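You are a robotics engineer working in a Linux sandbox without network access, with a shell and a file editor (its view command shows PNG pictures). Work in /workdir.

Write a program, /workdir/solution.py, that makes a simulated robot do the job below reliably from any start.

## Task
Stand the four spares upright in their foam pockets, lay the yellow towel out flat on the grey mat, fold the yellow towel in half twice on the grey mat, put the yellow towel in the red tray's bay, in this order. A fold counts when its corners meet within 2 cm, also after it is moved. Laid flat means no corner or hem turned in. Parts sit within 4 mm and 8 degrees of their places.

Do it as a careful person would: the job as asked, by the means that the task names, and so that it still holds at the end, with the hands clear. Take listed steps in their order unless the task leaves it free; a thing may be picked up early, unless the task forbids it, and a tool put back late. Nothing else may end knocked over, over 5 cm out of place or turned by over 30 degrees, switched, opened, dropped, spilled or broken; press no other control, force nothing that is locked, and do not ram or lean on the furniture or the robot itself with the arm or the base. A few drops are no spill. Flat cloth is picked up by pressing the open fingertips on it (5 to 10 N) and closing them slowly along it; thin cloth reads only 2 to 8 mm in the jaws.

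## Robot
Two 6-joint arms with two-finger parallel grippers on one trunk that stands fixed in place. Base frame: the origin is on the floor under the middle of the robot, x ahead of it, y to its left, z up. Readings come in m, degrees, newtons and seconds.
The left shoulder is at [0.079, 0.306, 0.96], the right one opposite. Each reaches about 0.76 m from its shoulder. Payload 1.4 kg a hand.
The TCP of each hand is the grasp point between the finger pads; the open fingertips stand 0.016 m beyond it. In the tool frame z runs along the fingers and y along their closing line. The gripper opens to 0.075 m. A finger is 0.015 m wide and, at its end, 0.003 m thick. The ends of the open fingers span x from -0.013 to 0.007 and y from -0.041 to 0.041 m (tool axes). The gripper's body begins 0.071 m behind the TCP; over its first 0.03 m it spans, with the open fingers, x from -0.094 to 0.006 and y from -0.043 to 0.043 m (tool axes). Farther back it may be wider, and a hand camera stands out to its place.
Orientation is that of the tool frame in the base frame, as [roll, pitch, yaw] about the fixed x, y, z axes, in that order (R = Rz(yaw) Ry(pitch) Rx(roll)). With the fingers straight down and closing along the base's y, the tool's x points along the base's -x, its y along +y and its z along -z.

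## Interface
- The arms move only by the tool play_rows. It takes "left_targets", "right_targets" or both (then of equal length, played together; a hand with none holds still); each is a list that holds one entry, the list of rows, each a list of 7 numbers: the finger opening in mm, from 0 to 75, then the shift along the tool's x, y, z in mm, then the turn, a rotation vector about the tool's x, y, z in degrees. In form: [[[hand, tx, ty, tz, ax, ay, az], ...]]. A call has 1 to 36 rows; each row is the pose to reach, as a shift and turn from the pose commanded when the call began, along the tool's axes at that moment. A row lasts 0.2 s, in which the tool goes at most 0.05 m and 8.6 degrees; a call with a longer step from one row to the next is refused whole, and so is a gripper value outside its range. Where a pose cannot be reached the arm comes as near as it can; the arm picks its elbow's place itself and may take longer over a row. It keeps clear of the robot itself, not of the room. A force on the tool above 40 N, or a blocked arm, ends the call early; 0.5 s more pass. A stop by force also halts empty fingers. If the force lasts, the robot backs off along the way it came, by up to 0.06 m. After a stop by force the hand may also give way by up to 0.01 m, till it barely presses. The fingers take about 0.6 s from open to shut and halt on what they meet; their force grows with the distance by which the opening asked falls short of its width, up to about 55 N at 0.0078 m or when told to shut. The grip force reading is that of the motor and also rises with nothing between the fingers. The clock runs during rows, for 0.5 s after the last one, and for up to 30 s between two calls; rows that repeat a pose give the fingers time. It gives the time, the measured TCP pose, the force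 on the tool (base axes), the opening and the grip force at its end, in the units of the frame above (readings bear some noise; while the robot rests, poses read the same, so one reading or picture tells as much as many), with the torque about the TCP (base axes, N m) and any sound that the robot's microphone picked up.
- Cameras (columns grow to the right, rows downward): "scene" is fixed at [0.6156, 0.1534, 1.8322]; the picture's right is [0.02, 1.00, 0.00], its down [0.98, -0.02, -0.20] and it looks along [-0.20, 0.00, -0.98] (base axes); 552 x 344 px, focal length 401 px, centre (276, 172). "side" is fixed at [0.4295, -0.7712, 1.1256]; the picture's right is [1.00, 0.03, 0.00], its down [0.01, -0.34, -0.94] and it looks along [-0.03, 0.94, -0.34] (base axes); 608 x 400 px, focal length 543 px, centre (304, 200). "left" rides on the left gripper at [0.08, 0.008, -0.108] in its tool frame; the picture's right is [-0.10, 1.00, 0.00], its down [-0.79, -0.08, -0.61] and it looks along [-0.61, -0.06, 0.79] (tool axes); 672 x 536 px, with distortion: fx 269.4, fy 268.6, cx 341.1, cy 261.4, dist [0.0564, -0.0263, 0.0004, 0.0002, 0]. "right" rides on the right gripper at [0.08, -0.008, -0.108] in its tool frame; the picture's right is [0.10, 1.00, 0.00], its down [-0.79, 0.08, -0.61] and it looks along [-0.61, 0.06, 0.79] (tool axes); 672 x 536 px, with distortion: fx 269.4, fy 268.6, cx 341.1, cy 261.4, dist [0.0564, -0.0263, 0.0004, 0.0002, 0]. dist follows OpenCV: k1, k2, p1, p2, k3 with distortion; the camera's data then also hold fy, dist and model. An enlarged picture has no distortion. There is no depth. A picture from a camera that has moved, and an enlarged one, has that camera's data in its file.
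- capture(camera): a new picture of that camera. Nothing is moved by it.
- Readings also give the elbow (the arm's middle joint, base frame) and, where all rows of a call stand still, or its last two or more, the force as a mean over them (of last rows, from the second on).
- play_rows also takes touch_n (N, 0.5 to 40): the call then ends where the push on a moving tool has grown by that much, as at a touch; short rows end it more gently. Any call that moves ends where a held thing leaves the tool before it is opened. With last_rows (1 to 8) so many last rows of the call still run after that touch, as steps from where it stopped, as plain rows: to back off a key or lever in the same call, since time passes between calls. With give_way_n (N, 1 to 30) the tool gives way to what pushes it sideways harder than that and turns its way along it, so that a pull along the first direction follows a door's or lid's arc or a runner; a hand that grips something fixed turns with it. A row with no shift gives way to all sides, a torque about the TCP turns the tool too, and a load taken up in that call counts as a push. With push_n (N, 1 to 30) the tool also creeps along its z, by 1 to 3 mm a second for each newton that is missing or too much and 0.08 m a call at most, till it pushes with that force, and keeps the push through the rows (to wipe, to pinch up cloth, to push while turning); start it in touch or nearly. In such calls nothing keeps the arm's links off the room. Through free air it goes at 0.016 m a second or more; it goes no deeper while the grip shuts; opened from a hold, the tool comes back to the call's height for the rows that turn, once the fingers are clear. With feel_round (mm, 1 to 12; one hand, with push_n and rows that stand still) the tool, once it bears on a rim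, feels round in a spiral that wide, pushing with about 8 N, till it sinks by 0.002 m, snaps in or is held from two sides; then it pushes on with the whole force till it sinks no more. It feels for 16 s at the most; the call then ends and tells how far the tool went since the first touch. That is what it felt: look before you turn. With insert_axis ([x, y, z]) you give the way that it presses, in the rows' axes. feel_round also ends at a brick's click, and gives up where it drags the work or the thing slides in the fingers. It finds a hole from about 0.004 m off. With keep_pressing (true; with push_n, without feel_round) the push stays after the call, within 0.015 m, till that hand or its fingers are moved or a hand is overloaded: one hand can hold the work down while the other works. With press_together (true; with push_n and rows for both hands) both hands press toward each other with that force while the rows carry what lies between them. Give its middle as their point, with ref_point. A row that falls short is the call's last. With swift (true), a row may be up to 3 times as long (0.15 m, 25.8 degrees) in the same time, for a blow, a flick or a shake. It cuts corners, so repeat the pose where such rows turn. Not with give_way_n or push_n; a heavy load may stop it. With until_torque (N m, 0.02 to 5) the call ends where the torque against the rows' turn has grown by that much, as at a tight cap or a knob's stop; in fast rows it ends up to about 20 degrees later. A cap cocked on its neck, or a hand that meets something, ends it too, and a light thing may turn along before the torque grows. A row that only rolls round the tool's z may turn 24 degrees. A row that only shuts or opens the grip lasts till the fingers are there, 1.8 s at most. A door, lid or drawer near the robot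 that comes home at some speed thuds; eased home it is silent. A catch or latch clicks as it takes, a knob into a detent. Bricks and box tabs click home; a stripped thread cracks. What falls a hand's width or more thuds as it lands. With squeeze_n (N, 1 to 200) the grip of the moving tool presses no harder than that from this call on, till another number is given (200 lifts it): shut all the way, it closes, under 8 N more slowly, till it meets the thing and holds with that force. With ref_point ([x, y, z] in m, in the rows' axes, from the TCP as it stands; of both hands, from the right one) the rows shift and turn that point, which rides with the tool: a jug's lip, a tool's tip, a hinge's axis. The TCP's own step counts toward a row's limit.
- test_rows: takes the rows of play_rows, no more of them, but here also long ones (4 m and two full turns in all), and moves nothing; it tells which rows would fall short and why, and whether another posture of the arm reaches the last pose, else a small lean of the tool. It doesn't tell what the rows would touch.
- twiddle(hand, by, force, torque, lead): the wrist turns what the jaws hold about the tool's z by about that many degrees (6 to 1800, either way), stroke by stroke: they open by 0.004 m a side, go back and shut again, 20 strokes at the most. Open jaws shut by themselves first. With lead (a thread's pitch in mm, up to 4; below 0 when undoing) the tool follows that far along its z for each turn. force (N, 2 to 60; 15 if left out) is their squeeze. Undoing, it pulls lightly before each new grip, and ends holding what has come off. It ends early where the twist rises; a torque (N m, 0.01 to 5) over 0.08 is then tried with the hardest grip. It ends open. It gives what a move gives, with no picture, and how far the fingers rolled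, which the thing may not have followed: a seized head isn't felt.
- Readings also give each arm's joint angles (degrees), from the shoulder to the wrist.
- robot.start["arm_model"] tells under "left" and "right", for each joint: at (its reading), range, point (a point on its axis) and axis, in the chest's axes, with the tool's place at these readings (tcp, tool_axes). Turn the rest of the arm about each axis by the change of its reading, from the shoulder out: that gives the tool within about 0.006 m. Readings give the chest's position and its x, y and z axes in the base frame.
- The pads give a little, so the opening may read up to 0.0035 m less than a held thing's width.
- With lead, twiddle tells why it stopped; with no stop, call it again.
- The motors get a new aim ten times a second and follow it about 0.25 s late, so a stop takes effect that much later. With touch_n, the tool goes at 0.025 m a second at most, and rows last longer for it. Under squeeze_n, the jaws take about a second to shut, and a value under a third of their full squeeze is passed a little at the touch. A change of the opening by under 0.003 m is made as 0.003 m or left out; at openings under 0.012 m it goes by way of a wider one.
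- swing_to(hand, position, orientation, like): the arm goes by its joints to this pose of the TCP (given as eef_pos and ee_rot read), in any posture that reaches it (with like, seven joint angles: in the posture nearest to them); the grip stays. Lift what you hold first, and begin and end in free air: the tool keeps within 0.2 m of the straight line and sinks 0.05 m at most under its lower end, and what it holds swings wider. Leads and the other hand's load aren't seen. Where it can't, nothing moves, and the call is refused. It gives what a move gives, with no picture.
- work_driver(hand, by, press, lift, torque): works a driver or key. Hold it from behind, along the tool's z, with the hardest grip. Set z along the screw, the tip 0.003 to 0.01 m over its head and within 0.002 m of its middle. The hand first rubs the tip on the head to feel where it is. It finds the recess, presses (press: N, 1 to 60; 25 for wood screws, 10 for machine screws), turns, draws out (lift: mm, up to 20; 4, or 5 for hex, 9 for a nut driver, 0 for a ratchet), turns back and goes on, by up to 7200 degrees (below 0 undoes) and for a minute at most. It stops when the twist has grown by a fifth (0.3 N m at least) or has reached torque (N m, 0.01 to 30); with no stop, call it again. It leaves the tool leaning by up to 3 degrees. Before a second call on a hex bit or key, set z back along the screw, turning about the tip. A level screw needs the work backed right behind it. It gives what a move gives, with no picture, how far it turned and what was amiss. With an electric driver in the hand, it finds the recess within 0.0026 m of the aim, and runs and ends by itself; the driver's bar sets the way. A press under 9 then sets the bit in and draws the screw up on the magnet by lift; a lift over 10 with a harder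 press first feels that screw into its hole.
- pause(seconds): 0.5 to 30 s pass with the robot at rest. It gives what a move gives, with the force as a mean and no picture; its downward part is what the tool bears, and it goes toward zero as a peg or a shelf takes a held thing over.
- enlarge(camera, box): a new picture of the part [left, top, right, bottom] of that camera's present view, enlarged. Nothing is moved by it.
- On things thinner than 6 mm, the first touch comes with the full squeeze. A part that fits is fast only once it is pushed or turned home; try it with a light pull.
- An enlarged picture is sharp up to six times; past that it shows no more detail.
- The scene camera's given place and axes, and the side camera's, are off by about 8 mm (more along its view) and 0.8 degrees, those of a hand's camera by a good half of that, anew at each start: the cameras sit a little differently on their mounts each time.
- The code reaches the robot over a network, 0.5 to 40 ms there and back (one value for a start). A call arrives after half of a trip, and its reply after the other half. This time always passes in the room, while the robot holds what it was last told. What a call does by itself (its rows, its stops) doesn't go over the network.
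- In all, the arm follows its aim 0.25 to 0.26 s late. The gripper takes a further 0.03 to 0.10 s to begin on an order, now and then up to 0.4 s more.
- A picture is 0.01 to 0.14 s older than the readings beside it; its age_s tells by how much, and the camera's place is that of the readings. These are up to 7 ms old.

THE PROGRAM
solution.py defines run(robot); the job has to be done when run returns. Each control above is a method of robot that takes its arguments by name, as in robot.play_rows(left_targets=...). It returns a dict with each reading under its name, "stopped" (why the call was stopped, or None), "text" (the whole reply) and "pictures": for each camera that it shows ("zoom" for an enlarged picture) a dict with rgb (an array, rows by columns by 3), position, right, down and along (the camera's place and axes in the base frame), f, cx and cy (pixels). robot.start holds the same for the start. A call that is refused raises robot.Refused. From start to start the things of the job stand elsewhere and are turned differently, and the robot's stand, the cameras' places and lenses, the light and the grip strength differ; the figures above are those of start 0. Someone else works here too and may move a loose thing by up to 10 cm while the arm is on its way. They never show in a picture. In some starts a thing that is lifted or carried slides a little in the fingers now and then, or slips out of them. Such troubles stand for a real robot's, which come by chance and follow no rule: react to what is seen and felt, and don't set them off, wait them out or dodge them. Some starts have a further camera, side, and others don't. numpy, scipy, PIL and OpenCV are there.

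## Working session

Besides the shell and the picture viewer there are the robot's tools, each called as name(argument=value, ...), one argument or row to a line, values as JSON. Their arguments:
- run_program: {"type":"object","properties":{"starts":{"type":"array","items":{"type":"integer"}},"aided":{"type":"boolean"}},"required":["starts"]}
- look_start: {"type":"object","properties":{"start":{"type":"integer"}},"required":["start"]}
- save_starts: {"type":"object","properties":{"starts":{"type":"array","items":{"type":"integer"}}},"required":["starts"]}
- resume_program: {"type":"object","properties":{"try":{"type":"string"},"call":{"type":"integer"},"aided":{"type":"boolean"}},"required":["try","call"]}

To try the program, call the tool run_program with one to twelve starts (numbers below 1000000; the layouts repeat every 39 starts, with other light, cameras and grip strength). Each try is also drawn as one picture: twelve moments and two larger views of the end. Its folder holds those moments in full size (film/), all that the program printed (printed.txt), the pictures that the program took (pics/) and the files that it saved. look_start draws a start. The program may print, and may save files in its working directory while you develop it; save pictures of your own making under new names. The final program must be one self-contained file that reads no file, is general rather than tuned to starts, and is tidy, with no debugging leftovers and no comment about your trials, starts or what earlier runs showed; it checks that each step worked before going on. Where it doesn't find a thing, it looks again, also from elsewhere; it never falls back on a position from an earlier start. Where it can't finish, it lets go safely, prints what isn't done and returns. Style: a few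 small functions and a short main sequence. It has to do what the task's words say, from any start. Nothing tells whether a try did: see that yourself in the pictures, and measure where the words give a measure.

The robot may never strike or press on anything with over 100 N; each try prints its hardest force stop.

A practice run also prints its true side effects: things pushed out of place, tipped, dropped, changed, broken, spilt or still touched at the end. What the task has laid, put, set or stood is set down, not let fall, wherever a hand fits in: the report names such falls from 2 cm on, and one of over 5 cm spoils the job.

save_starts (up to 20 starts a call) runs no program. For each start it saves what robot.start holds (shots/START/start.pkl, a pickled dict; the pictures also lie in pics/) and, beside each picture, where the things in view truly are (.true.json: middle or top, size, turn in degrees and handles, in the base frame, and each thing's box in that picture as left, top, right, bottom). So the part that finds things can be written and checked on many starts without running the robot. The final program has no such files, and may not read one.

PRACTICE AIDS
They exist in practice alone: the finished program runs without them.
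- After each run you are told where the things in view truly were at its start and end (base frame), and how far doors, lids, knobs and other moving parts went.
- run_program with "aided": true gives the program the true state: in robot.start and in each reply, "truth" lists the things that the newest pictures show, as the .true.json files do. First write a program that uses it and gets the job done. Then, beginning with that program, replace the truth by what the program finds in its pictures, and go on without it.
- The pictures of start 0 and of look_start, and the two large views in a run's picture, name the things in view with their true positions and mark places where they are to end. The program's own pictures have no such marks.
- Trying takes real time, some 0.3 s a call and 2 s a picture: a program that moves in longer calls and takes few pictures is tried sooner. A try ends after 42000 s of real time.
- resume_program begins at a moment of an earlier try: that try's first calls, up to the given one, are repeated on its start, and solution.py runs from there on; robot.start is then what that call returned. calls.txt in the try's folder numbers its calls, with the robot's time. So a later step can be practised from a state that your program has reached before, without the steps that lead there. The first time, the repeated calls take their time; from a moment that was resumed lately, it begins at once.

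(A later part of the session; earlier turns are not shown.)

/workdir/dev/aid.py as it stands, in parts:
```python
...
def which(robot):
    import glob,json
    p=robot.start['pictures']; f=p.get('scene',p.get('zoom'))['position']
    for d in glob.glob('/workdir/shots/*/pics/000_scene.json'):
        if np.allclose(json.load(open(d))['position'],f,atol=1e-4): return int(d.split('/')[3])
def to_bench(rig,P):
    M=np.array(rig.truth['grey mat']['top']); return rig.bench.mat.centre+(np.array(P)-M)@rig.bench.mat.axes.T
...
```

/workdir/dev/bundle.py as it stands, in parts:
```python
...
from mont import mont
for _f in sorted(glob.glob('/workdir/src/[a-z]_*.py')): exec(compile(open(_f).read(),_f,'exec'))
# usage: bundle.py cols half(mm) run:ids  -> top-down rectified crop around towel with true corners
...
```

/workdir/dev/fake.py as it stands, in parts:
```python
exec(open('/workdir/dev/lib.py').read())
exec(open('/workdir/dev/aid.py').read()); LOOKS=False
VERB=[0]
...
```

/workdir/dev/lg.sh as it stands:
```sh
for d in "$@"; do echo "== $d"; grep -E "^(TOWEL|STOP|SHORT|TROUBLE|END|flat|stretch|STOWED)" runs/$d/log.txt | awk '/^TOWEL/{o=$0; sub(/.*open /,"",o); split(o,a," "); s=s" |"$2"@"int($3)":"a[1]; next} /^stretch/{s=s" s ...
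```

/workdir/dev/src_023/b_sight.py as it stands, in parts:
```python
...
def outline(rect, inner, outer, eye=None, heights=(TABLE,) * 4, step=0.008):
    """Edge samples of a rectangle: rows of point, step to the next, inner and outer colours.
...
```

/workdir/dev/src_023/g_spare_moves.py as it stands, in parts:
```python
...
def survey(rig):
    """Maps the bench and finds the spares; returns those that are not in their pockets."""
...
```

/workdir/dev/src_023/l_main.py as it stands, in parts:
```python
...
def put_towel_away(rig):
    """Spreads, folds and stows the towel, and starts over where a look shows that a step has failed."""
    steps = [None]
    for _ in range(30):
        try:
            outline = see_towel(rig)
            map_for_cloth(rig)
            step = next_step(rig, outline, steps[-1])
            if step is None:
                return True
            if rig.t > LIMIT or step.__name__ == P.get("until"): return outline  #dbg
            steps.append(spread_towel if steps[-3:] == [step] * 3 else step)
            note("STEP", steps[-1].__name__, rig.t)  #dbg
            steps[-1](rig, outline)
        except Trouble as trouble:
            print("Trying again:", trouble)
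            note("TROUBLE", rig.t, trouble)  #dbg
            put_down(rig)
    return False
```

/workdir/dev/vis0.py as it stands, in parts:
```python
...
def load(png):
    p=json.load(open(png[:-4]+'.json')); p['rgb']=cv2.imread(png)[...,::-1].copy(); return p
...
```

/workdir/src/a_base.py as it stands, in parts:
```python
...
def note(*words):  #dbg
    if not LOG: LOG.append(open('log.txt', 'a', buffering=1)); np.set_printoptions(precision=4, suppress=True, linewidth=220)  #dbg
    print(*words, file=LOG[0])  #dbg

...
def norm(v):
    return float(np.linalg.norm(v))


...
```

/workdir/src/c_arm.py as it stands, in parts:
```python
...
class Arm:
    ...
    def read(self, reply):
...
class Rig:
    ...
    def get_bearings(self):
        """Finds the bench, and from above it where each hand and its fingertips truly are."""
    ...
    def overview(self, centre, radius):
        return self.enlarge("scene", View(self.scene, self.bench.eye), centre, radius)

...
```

```bash
cd /workdir; python - <<'E'
p='/workdir/src/l_main.py'; s=open(p).read()
s=s.replace('''            if step is None:
                return True
            if rig.t > LIMIT or step.__name__ == P.get("until"): return outline  #dbg
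''','''            inspect(rig, steps[-1], outline)  #dbg
            if step is None:
                return True
            if rig.t > LIMIT - 100 * (step is spread_towel) or step.__name__ == P.get("until"): return outline  #dbg
''')
open(p,'w').write(s)
E
cat >> dev/aid.py <<'E'
VARIANTS=[]
def inspect(rig,last,outline):
    t=getattr(rig,'truth',{}).get('yellow towel')
    if t and last in (fold_away,fold_across,turn_bundle,stow):
        C=to_bench(rig,t['own_corners']); D=[norm((a-b)[:2]) for a,b in itertools.combinations(C,2)]
        if last is fold_away: rig.overview(outline.box().centre,0.21)
        else: rig.overview(outline.box().centre,0.125)
        note('SPREAD',last.__name__,rig.kept,[round(1000*d) for d in sorted(D)][:2 if max(D)>.15 else 6],{k:P[k] for k in (VARIANTS[0] if VARIANTS else ())})
    if last is fold_away and VARIANTS: VARIANTS.append(VARIANTS.pop(0)); P.update(VARIANTS[0])
def ticket(tag):
    import os
    for k in range(99):
        try: os.mkdir(f'/tmp/ticket_{tag}_{k}'); return k
        except FileExistsError: pass
E
cat > solution.py <<'E'
import glob, traceback
for _f in sorted(glob.glob('/workdir/src/[a-z]_*.py'))+['/workdir/dev/aid.py']: exec(compile(open(_f).read(),_f,'exec'))
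def run(robot):
    global LIMIT
    LIMIT=420
    V=[dict(inset2=a,swing2=b,aside2=c) for a,b,c in ((.018,0,-.008),(.045,0,0),(.068,0,0),(.018,.05,-.004),(.045,.025,0),(.068,0,0),(.045,0,0),(.018,.05,-.004),(.068,0,0),(.032,.035,-.002),(.045,0,0),(.068,0,0))]
    k=ticket('025'); VARIANTS[:]=V[k-1:]+V[:k-1] if k else V[-1:]+V[:-1]
    note('WALL',time.ctime(),k,P)
    rig=Rig(robot)
    try:
        rig.get_bearings(); survey(rig)
        while put_towel_away(rig) is True: note('RESULT True',rig.t)
    except Exception: note('END',traceback.format_exc())
    note('END',rig.t,time.ctime())
E
python dev/t5.py 0 9 2>&1 | cut -c1-150 | tail -32; rm -rf dev/src_025; cp -r src dev/src_025
```

```text
pinch left [-4, 65, 0] [ 0.7071 -0.7071  0.    ] 0.0 False 0.03 pitch 0 lean 4
stretch 0.475 0.46 [np.float64(94.0), np.float64(89.0)]
TOWEL 0 91.9 box [210. 440.] at [ 3. 25.] yaw -0.0 area 0.564
hems [0.5    0.3885 0.79  ] [(0.07, [0.288, 0.23]), (0.5, [0.288, 0.09])]
hems [ 0.5    -0.0685  0.79  ] [(0.36, [0.288, 0.23]), (0.21, [0.288, 0.09])]
TOWEL 0 96.3 box [210. 440.] at [ 3. 25.] yaw -0.0 area 0.564
hems [0.5    0.3885 0.79  ] [(0.15, [0.288, 0.23]), (0.97, [0.288, 0.09])]
pinch right [-102, -45, 0] [0.9864 0.1644 0.    ] 0.0 False 0.03 pitch 0 lean 4
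stretch 0.369 0.35 [np.float64(180.0), np.float64(180.0)]
   end tilt [array([0., 0.]), array([16., 11.])]
TOWEL 0 129.1 box [275. 370.] at [47. 25.] yaw 11.5 area 1.000
pinch left [-121, 165, 0] [0.9801 0.1987 0.    ] 0.0 False 0.024 pitch 0 lean 5
pinch right [-53, -170, 0] [0.9801 0.1987 0.    ] 0.0 False 0.024 pitch 0 lean 5
stretch 0.375 0.35 [np.float64(0.0), np.float64(180.0)]
   end tilt [array([ 0., -0.]), array([16., 11.])]
TOWEL 0 162.9 box [280. 378.] at [47. 25.] yaw 1.1 area 1.040
pinch left [-96, 197, 0] [0.9998 0.02   0.    ] 0.0 True 0.018 pitch 0 lean 7
pinch right [-89, -153, 0] [0.9998 0.02   0.    ] 0.0 True 0.018 pitch 0 lean 7
FOLD left start [-96, 211, 3] end [46, 215, 3] b [45, 211, 0] w 0.008
FOLD right start [-89, -167, 3] end [54, -163, 3] b [45, -146, 0] w 0.008
   end tilt [array([-18.,   1.]), array([-7., 14.])]
TOWEL 0 194.9 box [140. 378.] at [-20.  25.] yaw 1.1 area 0.520
pinch left [10, -163, 0] [-0.02    0.9998  0.    ] 0.0 True 0.03 pitch 0 lean 11
  COLLIDES left [0.3949 0.0195 0.7254] -0.013
FOLD left start [10, -163, 3] end [2, 214, 3] b [3, 199, 0] w 0.008 VARIANT 0.045 0.0 0.03 0.0
   end tilt [array([  3., -53.]), array([-0.,  0.])]
TOWEL 0 222.6 box [140. 190.] at [-20. 119.] yaw 1.1 area 0.261
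   end tilt [array([ 0., -0.]), array([-0.,  0.])]
TOWEL 0 241.5 box [190. 140.] at [ -23. -105.] yaw 1.1 area 0.261
pinch right [-119, -65, 0] [0.9998 0.02   0.    ] 0.0 True 0.04 pitch 0 lean 15
   end tilt [array([ 0., -0.]), array([15.,  0.])]
time 272.3
```

```bash
cd /workdir; grep -l mkdir runs/*/solution.py | head -3; grep -h mkdir runs/*/solution.py | sort | uniq -c; ls /tmp | head -20
```

```text
bash_jobs.1000
bash_tool_50bdc7e6-4ff8-4ecf-9560-e9781ca077fb
o1
```

save_starts(
  starts=[41,80,45,84,48,51],
)

```text
shots/41: start.pkl, pics/000_scene.true.json, pics/000_right.true.json, pics/000_left.true.json, pics/000_side.true.json
shots/80: start.pkl, pics/000_scene.true.json, pics/000_right.true.json, pics/000_left.true.json, pics/000_side.true.json
shots/45: start.pkl, pics/000_scene.true.json, pics/000_right.true.json, pics/000_left.true.json, pics/000_side.true.json
shots/84: start.pkl, pics/000_scene.true.json, pics/000_right.true.json, pics/000_left.true.json, pics/000_side.true.json
shots/48: start.pkl, pics/000_scene.true.json, pics/000_right.true.json, pics/000_left.true.json, pics/000_side.true.json
shots/51: start.pkl, pics/000_scene.true.json, pics/000_right.true.json, pics/000_left.true.json, pics/000_side.true.json
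```

```bash
cd /workdir; sed -i "s/k=ticket('025');/k=[2,41,80,6,45,84,9,48,12,51,17,13].index(which(robot));/" solution.py; python - <<'E'
s=open('/workdir/dev/aid.py').read(); s=s[:s.index('def ticket(')]; open('/workdir/dev/aid.py','w').write(s)
E
cat solution.py; ls shots
```

```text
import glob, traceback
for _f in sorted(glob.glob('/workdir/src/[a-z]_*.py'))+['/workdir/dev/aid.py']: exec(compile(open(_f).read(),_f,'exec'))
def run(robot):
    global LIMIT
    LIMIT=420
    V=[dict(inset2=a,swing2=b,aside2=c) for a,b,c in ((.018,0,-.008),(.045,0,0),(.068,0,0),(.018,.05,-.004),(.045,.025,0),(.068,0,0),(.045,0,0),(.018,.05,-.004),(.068,0,0),(.032,.035,-.002),(.045,0,0),(.068,0,0))]
    k=[2,41,80,6,45,84,9,48,12,51,17,13].index(which(robot)); VARIANTS[:]=V[k-1:]+V[:k-1] if k else V[-1:]+V[:-1]
    note('WALL',time.ctime(),k,P)
    rig=Rig(robot)
    try:
        rig.get_bearings(); survey(rig)
        while put_towel_away(rig) is True: note('RESULT True',rig.t)
    except Exception: note('END',traceback.format_exc())
    note('END',rig.t,time.ctime())
0
1
10
11
12
13
14
15
16
17
18
19
2
20
21
22
23
24
25
3
4
41
45
48
5
51
6
7
8
80
84
9
```

```bash
cd /workdir; python - <<'E'
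import pickle,glob,numpy as np
exec(open('dev/aid.py').read())
class R: pass
for k in [2,41,80,6,45,84,9,48,12,51,17,13]:
    r=R(); r.start=pickle.load(open(f'shots/{k}/start.pkl','rb')); print(k,which(r),end='; ')
E
```

```text
2 2; 41 41; 80 80; 6 6; 45 45; 84 84; 9 9; 48 48; 12 12; 51 51; 17 17; 13 13; 
```

run_program(
  starts=[2,41,80,6,45,84,9,48,12,51,17,13],
  aided=true,
)

```text
start 2: the program ran to its end; ended at 323 s after 209 calls; force stops 0; side effects: none; picture: runs/026_start2/film.png
truly, at the start (base frame, m): small solder reel middle [0.307, 0.483, 0.761], turned 177.0 degrees; flux jar middle [0.338, 0.59, 0.757], turned -53.0 degrees; crimp box middle [0.485, 0.467, 0.76], turned 26.0 degrees; white run capacitor middle [0.479, 0.536, 0.772], turned -145.0 degrees; yellow towel middle [0.426, 0.221, 0.758], its own corners [[0.442, 0.308, 0.738], [0.499, 0.215, 0.739], [0.462, 0.071, 0.738], [0.478, 0.284, 0.765]], 26% lying open; grey mat top [0.49, 0.235, 0.735], turned -90.0 degrees; red tray's bay top [0.507, -0.095, 0.739], turned -90.0 degrees; red call-out tray middle [0.465, -0.095, 0.75], turned -90.0 degrees; narrow spares board middle [0.454, 0.516, 0.739], turned -87.0 degrees
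truly, at the end (base frame, m): small solder reel middle [0.307, 0.483, 0.761], turned 177.0 degrees; flux jar middle [0.338, 0.59, 0.757], turned -53.0 degrees; crimp box middle [0.483, 0.468, 0.76], turned 23.0 degrees; white run capacitor middle [0.48, 0.539, 0.772], turned -145.0 degrees; yellow towel middle [0.509, 0.24, 0.741], its own corners [[0.302, 0.231, 0.738], [0.467, 0.449, 0.738], [0.485, 0.24, 0.738], [0.608, 0.03, 0.745]], 77% lying open; grey mat top [0.49, 0.235, 0.735], turned -90.0 degrees; red tray's bay top [0.507, -0.095, 0.739], turned -90.0 degrees; red call-out tray middle [0.465, -0.095, 0.75], turned -90.0 degrees; narrow spares board middle [0.454, 0.516, 0.739], turned -87.0 degrees

start 41: the program ran to its end; ended at 321 s after 141 calls; force stops 0; side effects: none; picture: runs/026_start41/film.png
truly, at the start (base frame, m): small solder reel middle [0.307, 0.483, 0.761], turned 177.0 degrees; flux jar middle [0.338, 0.59, 0.757], turned -53.0 degrees; crimp box middle [0.485, 0.467, 0.76], turned 26.0 degrees; white run capacitor middle [0.479, 0.536, 0.772], turned -145.0 degrees; yellow towel middle [0.426, 0.221, 0.758], its own corners [[0.442, 0.308, 0.738], [0.499, 0.215, 0.739], [0.462, 0.071, 0.738], [0.478, 0.284, 0.765]], 26% lying open; grey mat top [0.49, 0.235, 0.735], turned -90.0 degrees; red tray's bay top [0.507, -0.095, 0.739], turned -90.0 degrees; red call-out tray middle [0.465, -0.095, 0.75], turned -90.0 degrees; narrow spares board middle [0.454, 0.516, 0.739], turned -87.0 degrees
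truly, at the end (base frame, m): small solder reel middle [0.307, 0.483, 0.761], turned 177.0 degrees; flux jar middle [0.338, 0.59, 0.757], turned -53.0 degrees; crimp box middle [0.485, 0.467, 0.76], turned 26.0 degrees; white run capacitor middle [0.479, 0.536, 0.772], turned -145.0 degrees; yellow towel middle [0.448, 0.246, 0.738], its own corners [[0.325, 0.052, 0.738], [0.598, 0.07, 0.742], [0.574, 0.437, 0.741], [0.306, 0.428, 0.738]], 99% lying open; grey mat top [0.49, 0.235, 0.735], turned -90.0 degrees; red tray's bay top [0.507, -0.095, 0.739], turned -90.0 degrees; red call-out tray middle [0.465, -0.095, 0.75], turned -90.0 degrees; narrow spares board middle [0.454, 0.516, 0.739], turned -87.0 degrees; insulating tape middle [0.7, -0.49, 0.969], turned 0.0 degrees
Trying again: no long side of the towel was found

start 80: the program ran to its end; ended at 331 s after 212 calls; force stops 0; side effects: none; picture: runs/026_start80/film.png
truly, at the start (base frame, m): small solder reel middle [0.307, 0.483, 0.761], turned 177.0 degrees; flux jar middle [0.338, 0.59, 0.757], turned -53.0 degrees; crimp box middle [0.485, 0.467, 0.76], turned 26.0 degrees; white run capacitor middle [0.479, 0.536, 0.772], turned -145.0 degrees; yellow towel middle [0.426, 0.221, 0.758], its own corners [[0.442, 0.308, 0.738], [0.499, 0.215, 0.739], [0.462, 0.071, 0.738], [0.478, 0.284, 0.765]], 26% lying open; grey mat top [0.49, 0.235, 0.735], turned -90.0 degrees; red tray's bay top [0.507, -0.095, 0.739], turned -90.0 degrees; red call-out tray middle [0.465, -0.095, 0.75], turned -90.0 degrees; narrow spares board middle [0.454, 0.516, 0.739], turned -87.0 degrees
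truly, at the end (base frame, m): small solder reel middle [0.307, 0.483, 0.761], turned 177.0 degrees; flux jar middle [0.338, 0.59, 0.757], turned -53.0 degrees; crimp box middle [0.485, 0.468, 0.76], turned 27.0 degrees; white run capacitor middle [0.479, 0.536, 0.772], turned -145.0 degrees; yellow towel middle [0.519, -0.085, 0.752], its own corners [[0.419, -0.024, 0.747], [0.42, -0.05, 0.766], [0.443, -0.027, 0.742], [0.424, -0.031, 0.742]], 26% lying open; grey mat top [0.49, 0.235, 0.735], turned -90.0 degrees; red tray's bay top [0.507, -0.095, 0.739], turned -90.0 degrees; red call-out tray middle [0.465, -0.095, 0.75], turned -90.0 degrees; narrow spares board middle [0.454, 0.516, 0.739], turned -87.0 degrees

start 6: the program ran to its end; ended at 406 s after 267 calls; force stops 0; side effects: none; picture: runs/026_start6/film.png
truly, at the start (base frame, m): small solder reel middle [0.376, 0.415, 0.761], turned -134.0 degrees; flux jar middle [0.261, 0.469, 0.761], turned 152.0 degrees; crimp box middle [0.39, 0.512, 0.76], turned 140.0 degrees; white run capacitor middle [0.541, 0.468, 0.772], turned 127.0 degrees; yellow towel middle [0.376, 0.171, 0.758], its own corners [[0.392, 0.258, 0.738], [0.449, 0.165, 0.739], [0.412, 0.021, 0.738], [0.428, 0.234, 0.765]], 26% lying open; grey mat top [0.44, 0.185, 0.735], turned -90.0 degrees; red tray's bay top [0.457, -0.145, 0.739], turned -90.0 degrees; red call-out tray middle [0.415, -0.145, 0.75], turned -90.0 degrees; narrow spares board middle [0.397, 0.476, 0.739], turned -85.0 degrees
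truly, at the end (base frame, m): small solder reel middle [0.376, 0.415, 0.761], turned -134.0 degrees; flux jar middle [0.261, 0.469, 0.761], turned 152.0 degrees; crimp box middle [0.39, 0.512, 0.76], turned 140.0 degrees; white run capacitor middle [0.541, 0.468, 0.772], turned 127.0 degrees; yellow towel middle [0.483, -0.136, 0.755], its own corners [[0.405, -0.061, 0.742], [0.379, -0.062, 0.744], [0.392, -0.125, 0.782], [0.499, -0.079, 0.742]], 29% lying open; grey mat top [0.44, 0.185, 0.735], turned -90.0 degrees; red tray's bay top [0.457, -0.145, 0.739], turned -90.0 degrees; red call-out tray middle [0.415, -0.145, 0.75], turned -90.0 degrees; narrow spares board middle [0.397, 0.476, 0.739], turned -85.0 degrees; insulating tape middle [0.65, -0.54, 0.969], turned 0.0 degrees
Trying again: the pinch missed the towel or one of its layers
Trying again: the pinch missed the towel or one of its layers

start 45: the program ran to its end; ended at 389 s after 255 calls; force stops 0; side effects: none; picture: runs/026_start45/film.png
truly, at the start (base frame, m): small solder reel middle [0.376, 0.415, 0.761], turned -134.0 degrees; flux jar middle [0.261, 0.469, 0.761], turned 152.0 degrees; crimp box middle [0.39, 0.512, 0.76], turned 140.0 degrees; white run capacitor middle [0.541, 0.468, 0.772], turned 127.0 degrees; yellow towel middle [0.376, 0.171, 0.758], its own corners [[0.392, 0.258, 0.738], [0.449, 0.165, 0.739], [0.412, 0.021, 0.738], [0.428, 0.234, 0.765]], 26% lying open; grey mat top [0.44, 0.185, 0.735], turned -90.0 degrees; red tray's bay top [0.457, -0.145, 0.739], turned -90.0 degrees; red call-out tray middle [0.415, -0.145, 0.75], turned -90.0 degrees; narrow spares board middle [0.397, 0.476, 0.739], turned -85.0 degrees; blue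 t-shirt middle [0.576, 0.667, 0.781], its own corners (two of the hem, then the upper outer ends) [[0.619, 0.765, 0.737], [0.6, 0.733, 0.736], [0.536, 0.764, 0.766], [0.55, 0.763, 0.739]], the middle of its top edge [0.555, 0.608, 0.814], 12% lying open
truly, at the end (base frame, m): small solder reel middle [0.377, 0.439, 0.761], turned -132.0 degrees; flux jar middle [0.261, 0.469, 0.761], turned 152.0 degrees; crimp box middle [0.39, 0.512, 0.76], turned 140.0 degrees; white run capacitor middle [0.541, 0.468, 0.772], turned 127.0 degrees; yellow towel middle [0.346, 0.409, 0.758], its own corners [[0.439, 0.398, 0.738], [0.431, 0.412, 0.746], [0.35, 0.562, 0.749], [0.304, 0.546, 0.752]], 30% lying open; grey mat top [0.44, 0.185, 0.735], turned -90.0 degrees; red tray's bay top [0.457, -0.145, 0.739], turned -90.0 degrees; red call-out tray middle [0.415, -0.145, 0.75], turned -90.0 degrees; narrow spares board middle [0.397, 0.476, 0.739], turned -85.0 degrees

start 84: the program ran to its end; ended at 431 s after 260 calls; force stops 0; side effects: none; picture: runs/026_start84/film.png
truly, at the start (base frame, m): small solder reel middle [0.376, 0.415, 0.761], turned -134.0 degrees; flux jar middle [0.261, 0.469, 0.761], turned 152.0 degrees; crimp box middle [0.39, 0.512, 0.76], turned 140.0 degrees; white run capacitor middle [0.541, 0.468, 0.772], turned 127.0 degrees; yellow towel middle [0.376, 0.171, 0.758], its own corners [[0.392, 0.258, 0.738], [0.449, 0.165, 0.739], [0.412, 0.021, 0.738], [0.428, 0.234, 0.765]], 26% lying open; grey mat top [0.44, 0.185, 0.735], turned -90.0 degrees; red tray's bay top [0.457, -0.145, 0.739], turned -90.0 degrees; red call-out tray middle [0.415, -0.145, 0.75], turned -90.0 degrees; narrow spares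 board middle [0.397, 0.476, 0.739], turned -85.0 degrees; blue t-shirt middle [0.576, 0.667, 0.781], its own corners (two of the hem, then the upper outer ends) [[0.619, 0.765, 0.737], [0.6, 0.733, 0.736], [0.536, 0.764, 0.766], [0.55, 0.763, 0.739]], the middle of its top edge [0.555, 0.608, 0.814], 12% lying open
truly, at the end (base frame, m): small solder reel middle [0.371, 0.427, 0.761], turned -128.0 degrees; flux jar middle [0.261, 0.469, 0.761], turned 152.0 degrees; crimp box middle [0.39, 0.512, 0.76], turned 140.0 degrees; white run capacitor middle [0.541, 0.468, 0.772], turned 127.0 degrees; yellow towel middle [0.477, -0.149, 0.752], its own corners [[0.391, -0.076, 0.752], [0.397, -0.083, 0.76], [0.405, -0.074, 0.742], [0.395, -0.076, 0.746]], 27% lying open; grey mat top [0.44, 0.185, 0.735], turned -90.0 degrees; red tray's bay top [0.457, -0.145, 0.739], turned -90.0 degrees; red call-out tray middle [0.415, -0.145, 0.75], turned -90.0 degrees; narrow spares board middle [0.397, 0.476, 0.739], turned -85.0 degrees; insulating tape middle [0.65, -0.54, 0.969], turned 0.0 degrees
Trying again: a move was stopped

start 9: the program ran to its end; ended at 407 s after 253 calls; force stops 0; side effects: none; picture: runs/026_start9/film.png
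truly, at the start (base frame, m): small solder reel middle [0.246, 0.474, 0.761], turned 13.0 degrees; flux jar middle [0.343, 0.463, 0.761], turned 143.0 degrees; crimp box middle [0.494, 0.369, 0.76], turned 7.0 degrees; white run capacitor middle [0.373, 0.39, 0.772], turned -50.0 degrees; yellow towel middle [0.326, 0.121, 0.758], its own corners [[0.342, 0.208, 0.738], [0.399, 0.115, 0.739], [0.362, -0.029, 0.738], [0.378, 0.184, 0.765]], 26% lying open; grey mat top [0.39, 0.135, 0.735], turned -90.0 degrees; red tray's bay top [0.407, -0.195, 0.739], turned -90.0 degrees; narrow spares board middle [0.339, 0.429, 0.739], turned -89.0 degrees; red call-out tray middle [0.365, -0.195, 0.75], turned -90.0 degrees
truly, at the end (base frame, m): small solder reel middle [0.246, 0.474, 0.761], turned 13.0 degrees; flux jar middle [0.343, 0.463, 0.761], turned 143.0 degrees; crimp box middle [0.533, 0.387, 0.751], turned 169.0 degrees; white run capacitor middle [0.367, 0.396, 0.772], turned -43.0 degrees; yellow towel middle [0.413, -0.188, 0.752], its own corners [[0.318, -0.129, 0.754], [0.322, -0.133, 0.76], [0.325, -0.125, 0.742], [0.321, -0.135, 0.749]], 26% lying open; grey mat top [0.39, 0.135, 0.735], turned -90.0 degrees; red tray's bay top [0.407, -0.195, 0.739], turned -90.0 degrees; red call-out tray middle [0.365, -0.195, 0.75], turned -90.0 degrees; narrow spares board middle [0.339, 0.429, 0.739], turned -89.0 degrees; insulating tape middle [0.6, -0.59, 0.969], turned 0.0 degrees; insulating tape middle [0.6, -0.67, 0.969], turned 0.0 degrees

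start 48: the program ran to its end; ended at 434 s after 266 calls; force stops 0; side effects: none; picture: runs/026_start48/film.png
truly, at the start (base frame, m): small solder reel middle [0.246, 0.474, 0.761], turned 13.0 degrees; flux jar middle [0.343, 0.463, 0.761], turned 143.0 degrees; crimp box middle [0.494, 0.369, 0.76], turned 7.0 degrees; white run capacitor middle [0.373, 0.39, 0.772], turned -50.0 degrees; yellow towel middle [0.326, 0.121, 0.758], its own corners [[0.342, 0.208, 0.738], [0.399, 0.115, 0.739], [0.362, -0.029, 0.738], [0.378, 0.184, 0.765]], 26% lying open; grey mat top [0.39, 0.135, 0.735], turned -90.0 degrees; red tray's bay top [0.407, -0.195, 0.739], turned -90.0 degrees; narrow spares board middle [0.339, 0.429, 0.739], turned -89.0 degrees; red call-out tray middle [0.365, -0.195, 0.75], turned -90.0 degrees
truly, at the end (base frame, m): small solder reel middle [0.246, 0.474, 0.761], turned 13.0 degrees; flux jar middle [0.343, 0.463, 0.761], turned 143.0 degrees; crimp box middle [0.519, 0.378, 0.749], turned -31.0 degrees; white run capacitor middle [0.39, 0.399, 0.759], turned -76.0 degrees; yellow towel middle [0.429, -0.185, 0.753], its own corners [[0.331, -0.144, 0.747], [0.332, -0.143, 0.761], [0.345, -0.123, 0.742], [0.334, -0.131, 0.743]], 26% lying open; grey mat top [0.39, 0.135, 0.735], turned -90.0 degrees; red tray's bay top [0.407, -0.195, 0.739], turned -90.0 degrees; red call-out tray middle [0.365, -0.195, 0.75], turned -90.0 degrees; narrow spares board middle [0.339, 0.429, 0.739], turned -89.0 degrees; insulating tape middle [0.6, -0.59, 0.969], turned 0.0 degrees; insulating tape middle [0.6, -0.67, 0.969], turned 0.0 degrees

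start 12: the program ran to its end; ended at 354 s after 191 calls; force stops 0; side effects: none; picture: runs/026_start12/film.png
truly, at the start (base frame, m): small solder reel middle [0.329, 0.34, 0.757], turned 164.0 degrees; flux jar middle [0.217, 0.479, 0.761], turned 115.0 degrees; crimp box middle [0.342, 0.489, 0.758], turned 3.0 degrees; white run capacitor middle [0.292, 0.424, 0.772], turned -178.0 degrees; yellow towel middle [0.326, 0.121, 0.758], its own corners [[0.342, 0.208, 0.738], [0.399, 0.115, 0.739], [0.362, -0.029, 0.738], [0.378, 0.184, 0.765]], 26% lying open; grey mat top [0.39, 0.135, 0.735], turned -90.0 degrees; red tray's bay top [0.407, -0.195, 0.739], turned -90.0 degrees; narrow spares board middle [0.363, 0.417, 0.739], turned -91.0 degrees; red call-out tray middle [0.365, -0.195, 0.75], turned -90.0 degrees; blue t-shirt middle [0.526, 0.617, 0.781], its own corners (two of the hem, then the upper outer ends) [[0.569, 0.715, 0.737], [0.55, 0.683, 0.736], [0.486, 0.714, 0.766], [0.5, 0.713, 0.739]], the middle of its top edge [0.505, 0.558, 0.814], 12% lying open
truly, at the end (base frame, m): small solder reel middle [0.329, 0.34, 0.757], turned 164.0 degrees; flux jar middle [0.217, 0.479, 0.761], turned 115.0 degrees; crimp box middle [0.342, 0.489, 0.758], turned 3.0 degrees; white run capacitor middle [0.292, 0.424, 0.772], turned -178.0 degrees; yellow towel middle [0.453, 0.143, 0.738], its own corners [[0.35, -0.058, 0.738], [0.618, -0.02, 0.738], [0.573, 0.335, 0.738], [0.297, 0.316, 0.738]], 98% lying open; grey mat top [0.39, 0.135, 0.735], turned -90.0 degrees; red tray's bay top [0.407, -0.195, 0.739], turned -90.0 degrees; red call-out tray middle [0.365, -0.195, 0.75], turned -90.0 degrees; narrow spares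 board middle [0.363, 0.417, 0.739], turned -91.0 degrees; insulating tape middle [0.6, -0.59, 0.969], turned 0.0 degrees; insulating tape middle [0.6, -0.67, 0.969], turned 0.0 degrees

start 51: the program ran to its end; ended at 358 s after 199 calls; force stops 0; side effects: none; picture: runs/026_start51/film.png
truly, at the start (base frame, m): small solder reel middle [0.329, 0.34, 0.757], turned 164.0 degrees; flux jar middle [0.217, 0.479, 0.761], turned 115.0 degrees; crimp box middle [0.342, 0.489, 0.758], turned 3.0 degrees; white run capacitor middle [0.292, 0.424, 0.772], turned -178.0 degrees; yellow towel middle [0.326, 0.121, 0.758], its own corners [[0.342, 0.208, 0.738], [0.399, 0.115, 0.739], [0.362, -0.029, 0.738], [0.378, 0.184, 0.765]], 26% lying open; grey mat top [0.39, 0.135, 0.735], turned -90.0 degrees; red tray's bay top [0.407, -0.195, 0.739], turned -90.0 degrees; narrow spares board middle [0.363, 0.417, 0.739], turned -91.0 degrees; red call-out tray middle [0.365, -0.195, 0.75], turned -90.0 degrees; blue t-shirt middle [0.526, 0.617, 0.781], its own corners (two of the hem, then the upper outer ends) [[0.569, 0.715, 0.737], [0.55, 0.683, 0.736], [0.486, 0.714, 0.766], [0.5, 0.713, 0.739]], the middle of its top edge [0.505, 0.558, 0.814], 12% lying open
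truly, at the end (base frame, m): small solder reel middle [0.334, 0.34, 0.757], turned 166.0 degrees; flux jar middle [0.217, 0.479, 0.761], turned 115.0 degrees; crimp box middle [0.342, 0.489, 0.758], turned 3.0 degrees; white run capacitor middle [0.292, 0.424, 0.772], turned -178.0 degrees; yellow towel middle [0.444, 0.181, 0.74], its own corners [[0.296, 0.011, 0.738], [0.571, -0.004, 0.742], [0.579, 0.365, 0.738], [0.308, 0.32, 0.742]], 93% lying open; grey mat top [0.39, 0.135, 0.735], turned -90.0 degrees; red tray's bay top [0.407, -0.195, 0.739], turned -90.0 degrees; red call-out tray middle [0.365, -0.195, 0.75], turned -90.0 degrees; narrow spares board middle [0.363, 0.417, 0.739], turned -91.0 degrees; insulating tape middle [0.6, -0.59, 0.969], turned 0.0 degrees

start 17: the program ran to its end; ended at 323 s after 213 calls; force stops 0; side effects: none; picture: runs/026_start17/film.png
truly, at the start (base frame, m): small solder reel middle [0.346, 0.368, 0.761], turned -161.0 degrees; flux jar middle [0.529, 0.301, 0.758], turned -14.0 degrees; crimp box middle [0.533, 0.392, 0.76], turned -19.0 degrees; white run capacitor middle [0.462, 0.396, 0.772], turned -94.0 degrees; yellow towel middle [0.476, 0.071, 0.758], its own corners [[0.492, 0.158, 0.738], [0.549, 0.065, 0.739], [0.512, -0.079, 0.738], [0.528, 0.134, 0.765]], 26% lying open; grey mat top [0.54, 0.085, 0.735], turned -90.0 degrees; red tray's bay top [0.557, -0.245, 0.739], turned -90.0 degrees; narrow spares board middle [0.501, 0.375, 0.739], turned -87.0 degrees; red call-out tray middle [0.515, -0.245, 0.75], turned -90.0 degrees
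truly, at the end (base frame, m): small solder reel middle [0.346, 0.368, 0.761], turned -161.0 degrees; flux jar middle [0.531, 0.3, 0.758], turned -15.0 degrees; crimp box middle [0.533, 0.392, 0.76], turned -19.0 degrees; white run capacitor middle [0.463, 0.42, 0.772], turned -91.0 degrees; yellow towel middle [0.557, -0.247, 0.752], its own corners [[0.49, -0.164, 0.742], [0.477, -0.169, 0.748], [0.463, -0.186, 0.751], [0.475, -0.185, 0.758]], 28% lying open; grey mat top [0.54, 0.085, 0.735], turned -90.0 degrees; red tray's bay top [0.557, -0.245, 0.739], turned -90.0 degrees; red call-out tray middle [0.515, -0.245, 0.75], turned -90.0 degrees

start 13: the program ran to its end; ended at 346 s after 187 calls; force stops 0; side effects: none; picture: runs/026_start13/film.png
truly, at the start (base frame, m): small solder reel middle [0.363, 0.382, 0.761], turned 0.0 degrees; flux jar middle [0.354, 0.32, 0.761], turned 161.0 degrees; crimp box middle [0.597, 0.293, 0.757], turned -68.0 degrees; white run capacitor middle [0.476, 0.473, 0.75], turned 4.0 degrees; yellow towel middle [0.476, 0.071, 0.758], its own corners [[0.492, 0.158, 0.738], [0.549, 0.065, 0.739], [0.512, -0.079, 0.738], [0.528, 0.134, 0.765]], 26% lying open; grey mat top [0.54, 0.085, 0.735], turned -90.0 degrees; red tray's bay top [0.557, -0.245, 0.739], turned -90.0 degrees; red call-out tray middle [0.515, -0.245, 0.75], turned -90.0 degrees; narrow spares board middle [0.502, 0.365, 0.739], turned -87.0 degrees
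truly, at the end (base frame, m): small solder reel middle [0.363, 0.383, 0.761], turned 0.0 degrees; flux jar middle [0.354, 0.321, 0.761], turned 161.0 degrees; crimp box middle [0.641, 0.283, 0.749], turned 159.0 degrees; white run capacitor middle [0.476, 0.473, 0.75], turned 4.0 degrees; yellow towel middle [0.5, 0.087, 0.738], its own corners [[0.61, 0.281, 0.757], [0.348, 0.262, 0.738], [0.385, -0.112, 0.738], [0.652, -0.088, 0.747]], 100% lying open; grey mat top [0.54, 0.085, 0.735], turned -90.0 degrees; red tray's bay top [0.557, -0.245, 0.739], turned -90.0 degrees; red call-out tray middle [0.515, -0.245, 0.75], turned -90.0 degrees
```

```bash
cd /workdir; sh dev/lg.sh $(ls runs | grep 026_); for d in $(ls runs | grep 026_); do grep -H "^SPREAD" runs/$d/log.txt | sed 's/runs.026_//; s/.log.txt//'; done
```

```text
== 026_start12
 |21@18:0.26 |24@57:0.43 span0.46 |26@90:0.5 |27@96:0.59 span0.364 |31@134:0.98 span0.32 |37@171:0.98 span0.336 |43@210:1.0 span0.325 |49@247:0.96 |52@279:0.48 span0.455 |54@307:0.53 |55@314:0.57 span0.35 |57@354:0.98 <END 354.2 Thu Dec 31 01:46:37 2026>
== 026_start13
 |17@18:0.26 |20@45:0.38 span0.454 |22@74:0.46 |23@79:0.58 span0.319 |25@116:0.99 span0.348 |29@154:0.99 span0.345 |33@191:0.98 span0.344 |37@228:0.99 span0.356 |41@273:0.99 span0.345 |45@309:0.99 span0.348 |49@345:1.0 <END 345.9 Thu Dec 31 01:43:51 2026>
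== 026_start17
 |17@19:0.26 |20@46:0.42 span0.443 |22@75:0.47 |23@80:0.56 span0.301 |25@122:0.95 span0.365 |29@160:1.0 span0.345 |33@197:0.99 |46@233:0.52 |54@265:0.27 |58@285:0.27 |70@322:0.28 |75@322:0.28 <END 322.9 Thu Dec 31 01:46:46 2026>
== 026_start2
 |17@19:0.26 |20@51:0.33 span0.464 |22@83:0.49 |23@89:0.55 span0.337 |25@129:0.99 |38@167:0.51 |46@196:0.27 |50@214:0.27 |62@252:0.27 |67@252:0.27 |70@277:0.25 |71@286:0.34 span0.337 |73@322:0.77 <END 322.9 Thu Dec 31 01:48:46 2026>
== 026_start41
 |17@20:0.26 |20@58:0.43 |21@67:0.43 <TROUBLE the towel is not where it was seen> |23@77:0.43 <TROUBLE the towel is not where it was seen> <TROUBLE no second corner> |25@96:0.4 |26@105:0.39 <TROUBLE no second corner> <TROUBLE 105.4 no long side of the towel was found> |27@121:0.37 |30@162:0.32 span0.396 |32@192:0.47 |33@198:0.56 span0.327 |35@241:0.8 span0.337 |39@281:0.98 span0.348 |43@320:0.99 <END 320.8 Thu Dec 31 01:42:44 2026>
== 026_start45
 |17@19:0.26 |20@47:0.37 span0.46 |22@79:0.49 |23@85:0.56 span0.342 |25@119:0.95 span0.356 |29@156:1.0 |42@193:0.53 |50@223:0.33 |54@253:0.56 span0.457 |56@283:0.58 |57@289:0.62 span0.351 |59@323:0.99 |72@359:0.52 |80@389:0.3 <END 389.2 Thu Dec 31 01:51:43 2026>
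== 026_start48
 |17@18:0.26 |20@52:0.31 <SHORT 57.6 None ['row 22 (row 22: the arm would meet the oth> <TROUBLE an arm cannot go there> |21@62:0.31 span0.459 |23@97:0.49 |24@104:0.6 span0.339 |26@142:0.87 span0.354 |30@184:0.97 span0.353 |34@223:0.98 span0.35 |38@262:0.99 span0.35 |42@305:1.0 |55@343:0.52 |63@375:0.28 |67@395:0.26 |79@433:0.26 |84@433:0.26 <END 433.8 Thu Dec 31 02:00:26 2026>
== 026_start51
 |25@19:0.26 |28@55:0.43 span0.462 |30@85:0.46 |31@91:0.57 span0.351 |33@128:1.0 span0.311 |37@166:0.98 span0.327 |41@204:0.98 span0.299 |45@241:0.97 span0.305 |49@278:0.88 span0.282 |53@316:0.83 span0.286 |59@358:0.93 <END 358.0 Thu Dec 31 01:45:26 2026>
== 026_start6
 |17@19:0.26 |20@47:0.47 span0.39 |22@86:0.29 |23@96:0.34 span0.371 |25@130:0.57 |28@157:0.33 span0.345 |30@192:0.98 span0.361 |34@231:1.0 |47@270:0.52 |55@300:0.28 |59@319:0.28 <TROUBLE 339.1 the pinch missed the towel or one of its layer> |67@343:0.28 <TROUBLE 365.0 the pinch missed the towel or one of its layer> |75@369:0.27 |87@405:0.29 <END 405.5 Thu Dec 31 01:55:05 2026>
== 026_start80
 |17@20:0.26 |20@53:0.34 span0.447 |22@86:0.48 |23@93:0.61 span0.342 |25@131:0.91 span0.349 |29@170:0.99 span0.329 |33@209:1.0 |46@246:0.53 |54@275:0.26 |58@293:0.27 |70@330:0.26 |75@330:0.26 <END 330.5 Thu Dec 31 01:45:37 2026>
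== 026_start84
 |17@19:0.26 |20@48:0.38 span0.35 <STOP 79.1 stopped in row 19 (right hand): the held thing lef> <TROUBLE 79.1 a move was stopped> |22@101:0.33 |25@132:0.28 span0.377 |27@172:0.6 |30@202:0.47 span0.467 |32@231:0.47 |35@236:0.57 span0.352 |37@270:1.0 span0.357 |41@308:1.0 |54@344:0.53 |62@374:0.26 |66@392:0.26 |78@430:0.27 |83@430:0.27 <END 430.3 Thu Dec 31 01:56:06 2026>
== 026_start9
 |17@19:0.26 |20@57:0.4 span0.472 |22@86:0.46 |23@93:0.53 span0.357 |25@132:0.99 span0.344 |29@169:0.98 span0.347 |33@207:0.99 span0.348 |37@245:0.97 span0.343 |41@282:0.98 |54@318:0.52 |62@349:0.27 |66@369:0.26 |78@406:0.26 |83@406:0.26 <END 406.1 Thu Dec 31 01:57:41 2026>
start17:SPREAD fold_away 48 [9, 10] {'inset2': 0.045, 'swing2': 0.0, 'aside2': 0.0}
start17:SPREAD fold_across 56 [9, 12, 15, 18, 22, 23] {'inset2': 0.045, 'swing2': 0, 'aside2': 0}
start17:SPREAD turn_bundle 60 [9, 15, 17, 18, 20, 25] {'inset2': 0.045, 'swing2': 0, 'aside2': 0}
start17:SPREAD stow 72 [12, 14, 16, 22, 26, 35] {'inset2': 0.045, 'swing2': 0, 'aside2': 0}
start2:SPREAD fold_away 40 [11, 14] {'inset2': 0.045, 'swing2': 0.0, 'aside2': 0.0}
start2:SPREAD fold_across 48 [2, 11, 11, 12, 14, 16] {'inset2': 0.018, 'swing2': 0, 'aside2': -0.008}
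start2:SPREAD turn_bundle 52 [5, 9, 11, 12, 14, 14] {'inset2': 0.018, 'swing2': 0, 'aside2': -0.008}
start2:SPREAD stow 64 [4, 5, 8, 10, 14, 17] {'inset2': 0.018, 'swing2': 0, 'aside2': -0.008}
start45:SPREAD fold_away 44 [10, 41] {'inset2': 0.045, 'swing2': 0.0, 'aside2': 0.0}
start45:SPREAD fold_across 52 [10, 29] {'inset2': 0.045, 'swing2': 0.025, 'aside2': 0}
start45:SPREAD fold_away 74 [11, 13] {'inset2': 0.045, 'swing2': 0.025, 'aside2': 0}
start45:SPREAD fold_across 82 [16, 49] {'inset2': 0.068, 'swing2': 0, 'aside2': 0}
start48:SPREAD fold_away 57 [4, 9] {'inset2': 0.045, 'swing2': 0.0, 'aside2': 0.0}
start48:SPREAD fold_across 65 [9, 9, 13, 16, 16, 22] {'inset2': 0.018, 'swing2': 0.05, 'aside2': -0.004}
start48:SPREAD turn_bundle 69 [9, 9, 12, 14, 16, 21] {'inset2': 0.018, 'swing2': 0.05, 'aside2': -0.004}
start48:SPREAD stow 81 [1, 12, 13, 14, 24, 25] {'inset2': 0.018, 'swing2': 0.05, 'aside2': -0.004}
start6:SPREAD fold_away 49 [9, 16] {'inset2': 0.045, 'swing2': 0.0, 'aside2': 0.0}
start6:SPREAD fold_across 57 [8, 23, 25, 32, 45, 50] {'inset2': 0.018, 'swing2': 0.05, 'aside2': -0.004}
start6:SPREAD turn_bundle 61 [8, 23, 36, 43, 49, 54] {'inset2': 0.018, 'swing2': 0.05, 'aside2': -0.004}
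start6:SPREAD stow 69 [8, 17, 37, 39, 49, 49] {'inset2': 0.018, 'swing2': 0.05, 'aside2': -0.004}
start6:SPREAD stow 77 [14, 15, 40, 43, 48, 48] {'inset2': 0.018, 'swing2': 0.05, 'aside2': -0.004}
start6:SPREAD stow 89 [26, 64, 65, 96, 116, 121] {'inset2': 0.018, 'swing2': 0.05, 'aside2': -0.004}
start80:SPREAD fold_away 48 [10, 41] {'inset2': 0.045, 'swing2': 0.0, 'aside2': 0.0}
start80:SPREAD fold_across 56 [5, 10, 15, 32, 33, 34] {'inset2': 0.068, 'swing2': 0, 'aside2': 0}
start80:SPREAD turn_bundle 60 [5, 9, 15, 31, 31, 31] {'inset2': 0.068, 'swing2': 0, 'aside2': 0}
start80:SPREAD stow 72 [9, 19, 19, 24, 26, 33] {'inset2': 0.068, 'swing2': 0, 'aside2': 0}
start84:SPREAD fold_away 56 [8, 8] {'inset2': 0.045, 'swing2': 0.0, 'aside2': 0.0}
start84:SPREAD fold_across 64 [2, 7, 8, 12, 14, 16] {'inset2': 0.068, 'swing2': 0, 'aside2': 0}
start84:SPREAD turn_bundle 68 [1, 8, 8, 11, 13, 14] {'inset2': 0.068, 'swing2': 0, 'aside2': 0}
start84:SPREAD stow 80 [4, 7, 9, 10, 12, 14] {'inset2': 0.068, 'swing2': 0, 'aside2': 0}
start9:SPREAD fold_away 56 [7, 12] {'inset2': 0.045, 'swing2': 0.0, 'aside2': 0.0}
start9:SPREAD fold_across 64 [2, 8, 8, 8, 10, 10] {'inset2': 0.045, 'swing2': 0, 'aside2': 0}
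start9:SPREAD turn_bundle 68 [2, 5, 6, 8, 8, 9] {'inset2': 0.045, 'swing2': 0, 'aside2': 0}
start9:SPREAD stow 80 [2, 6, 7, 8, 9, 11] {'inset2': 0.045, 'swing2': 0, 'aside2': 0}
```

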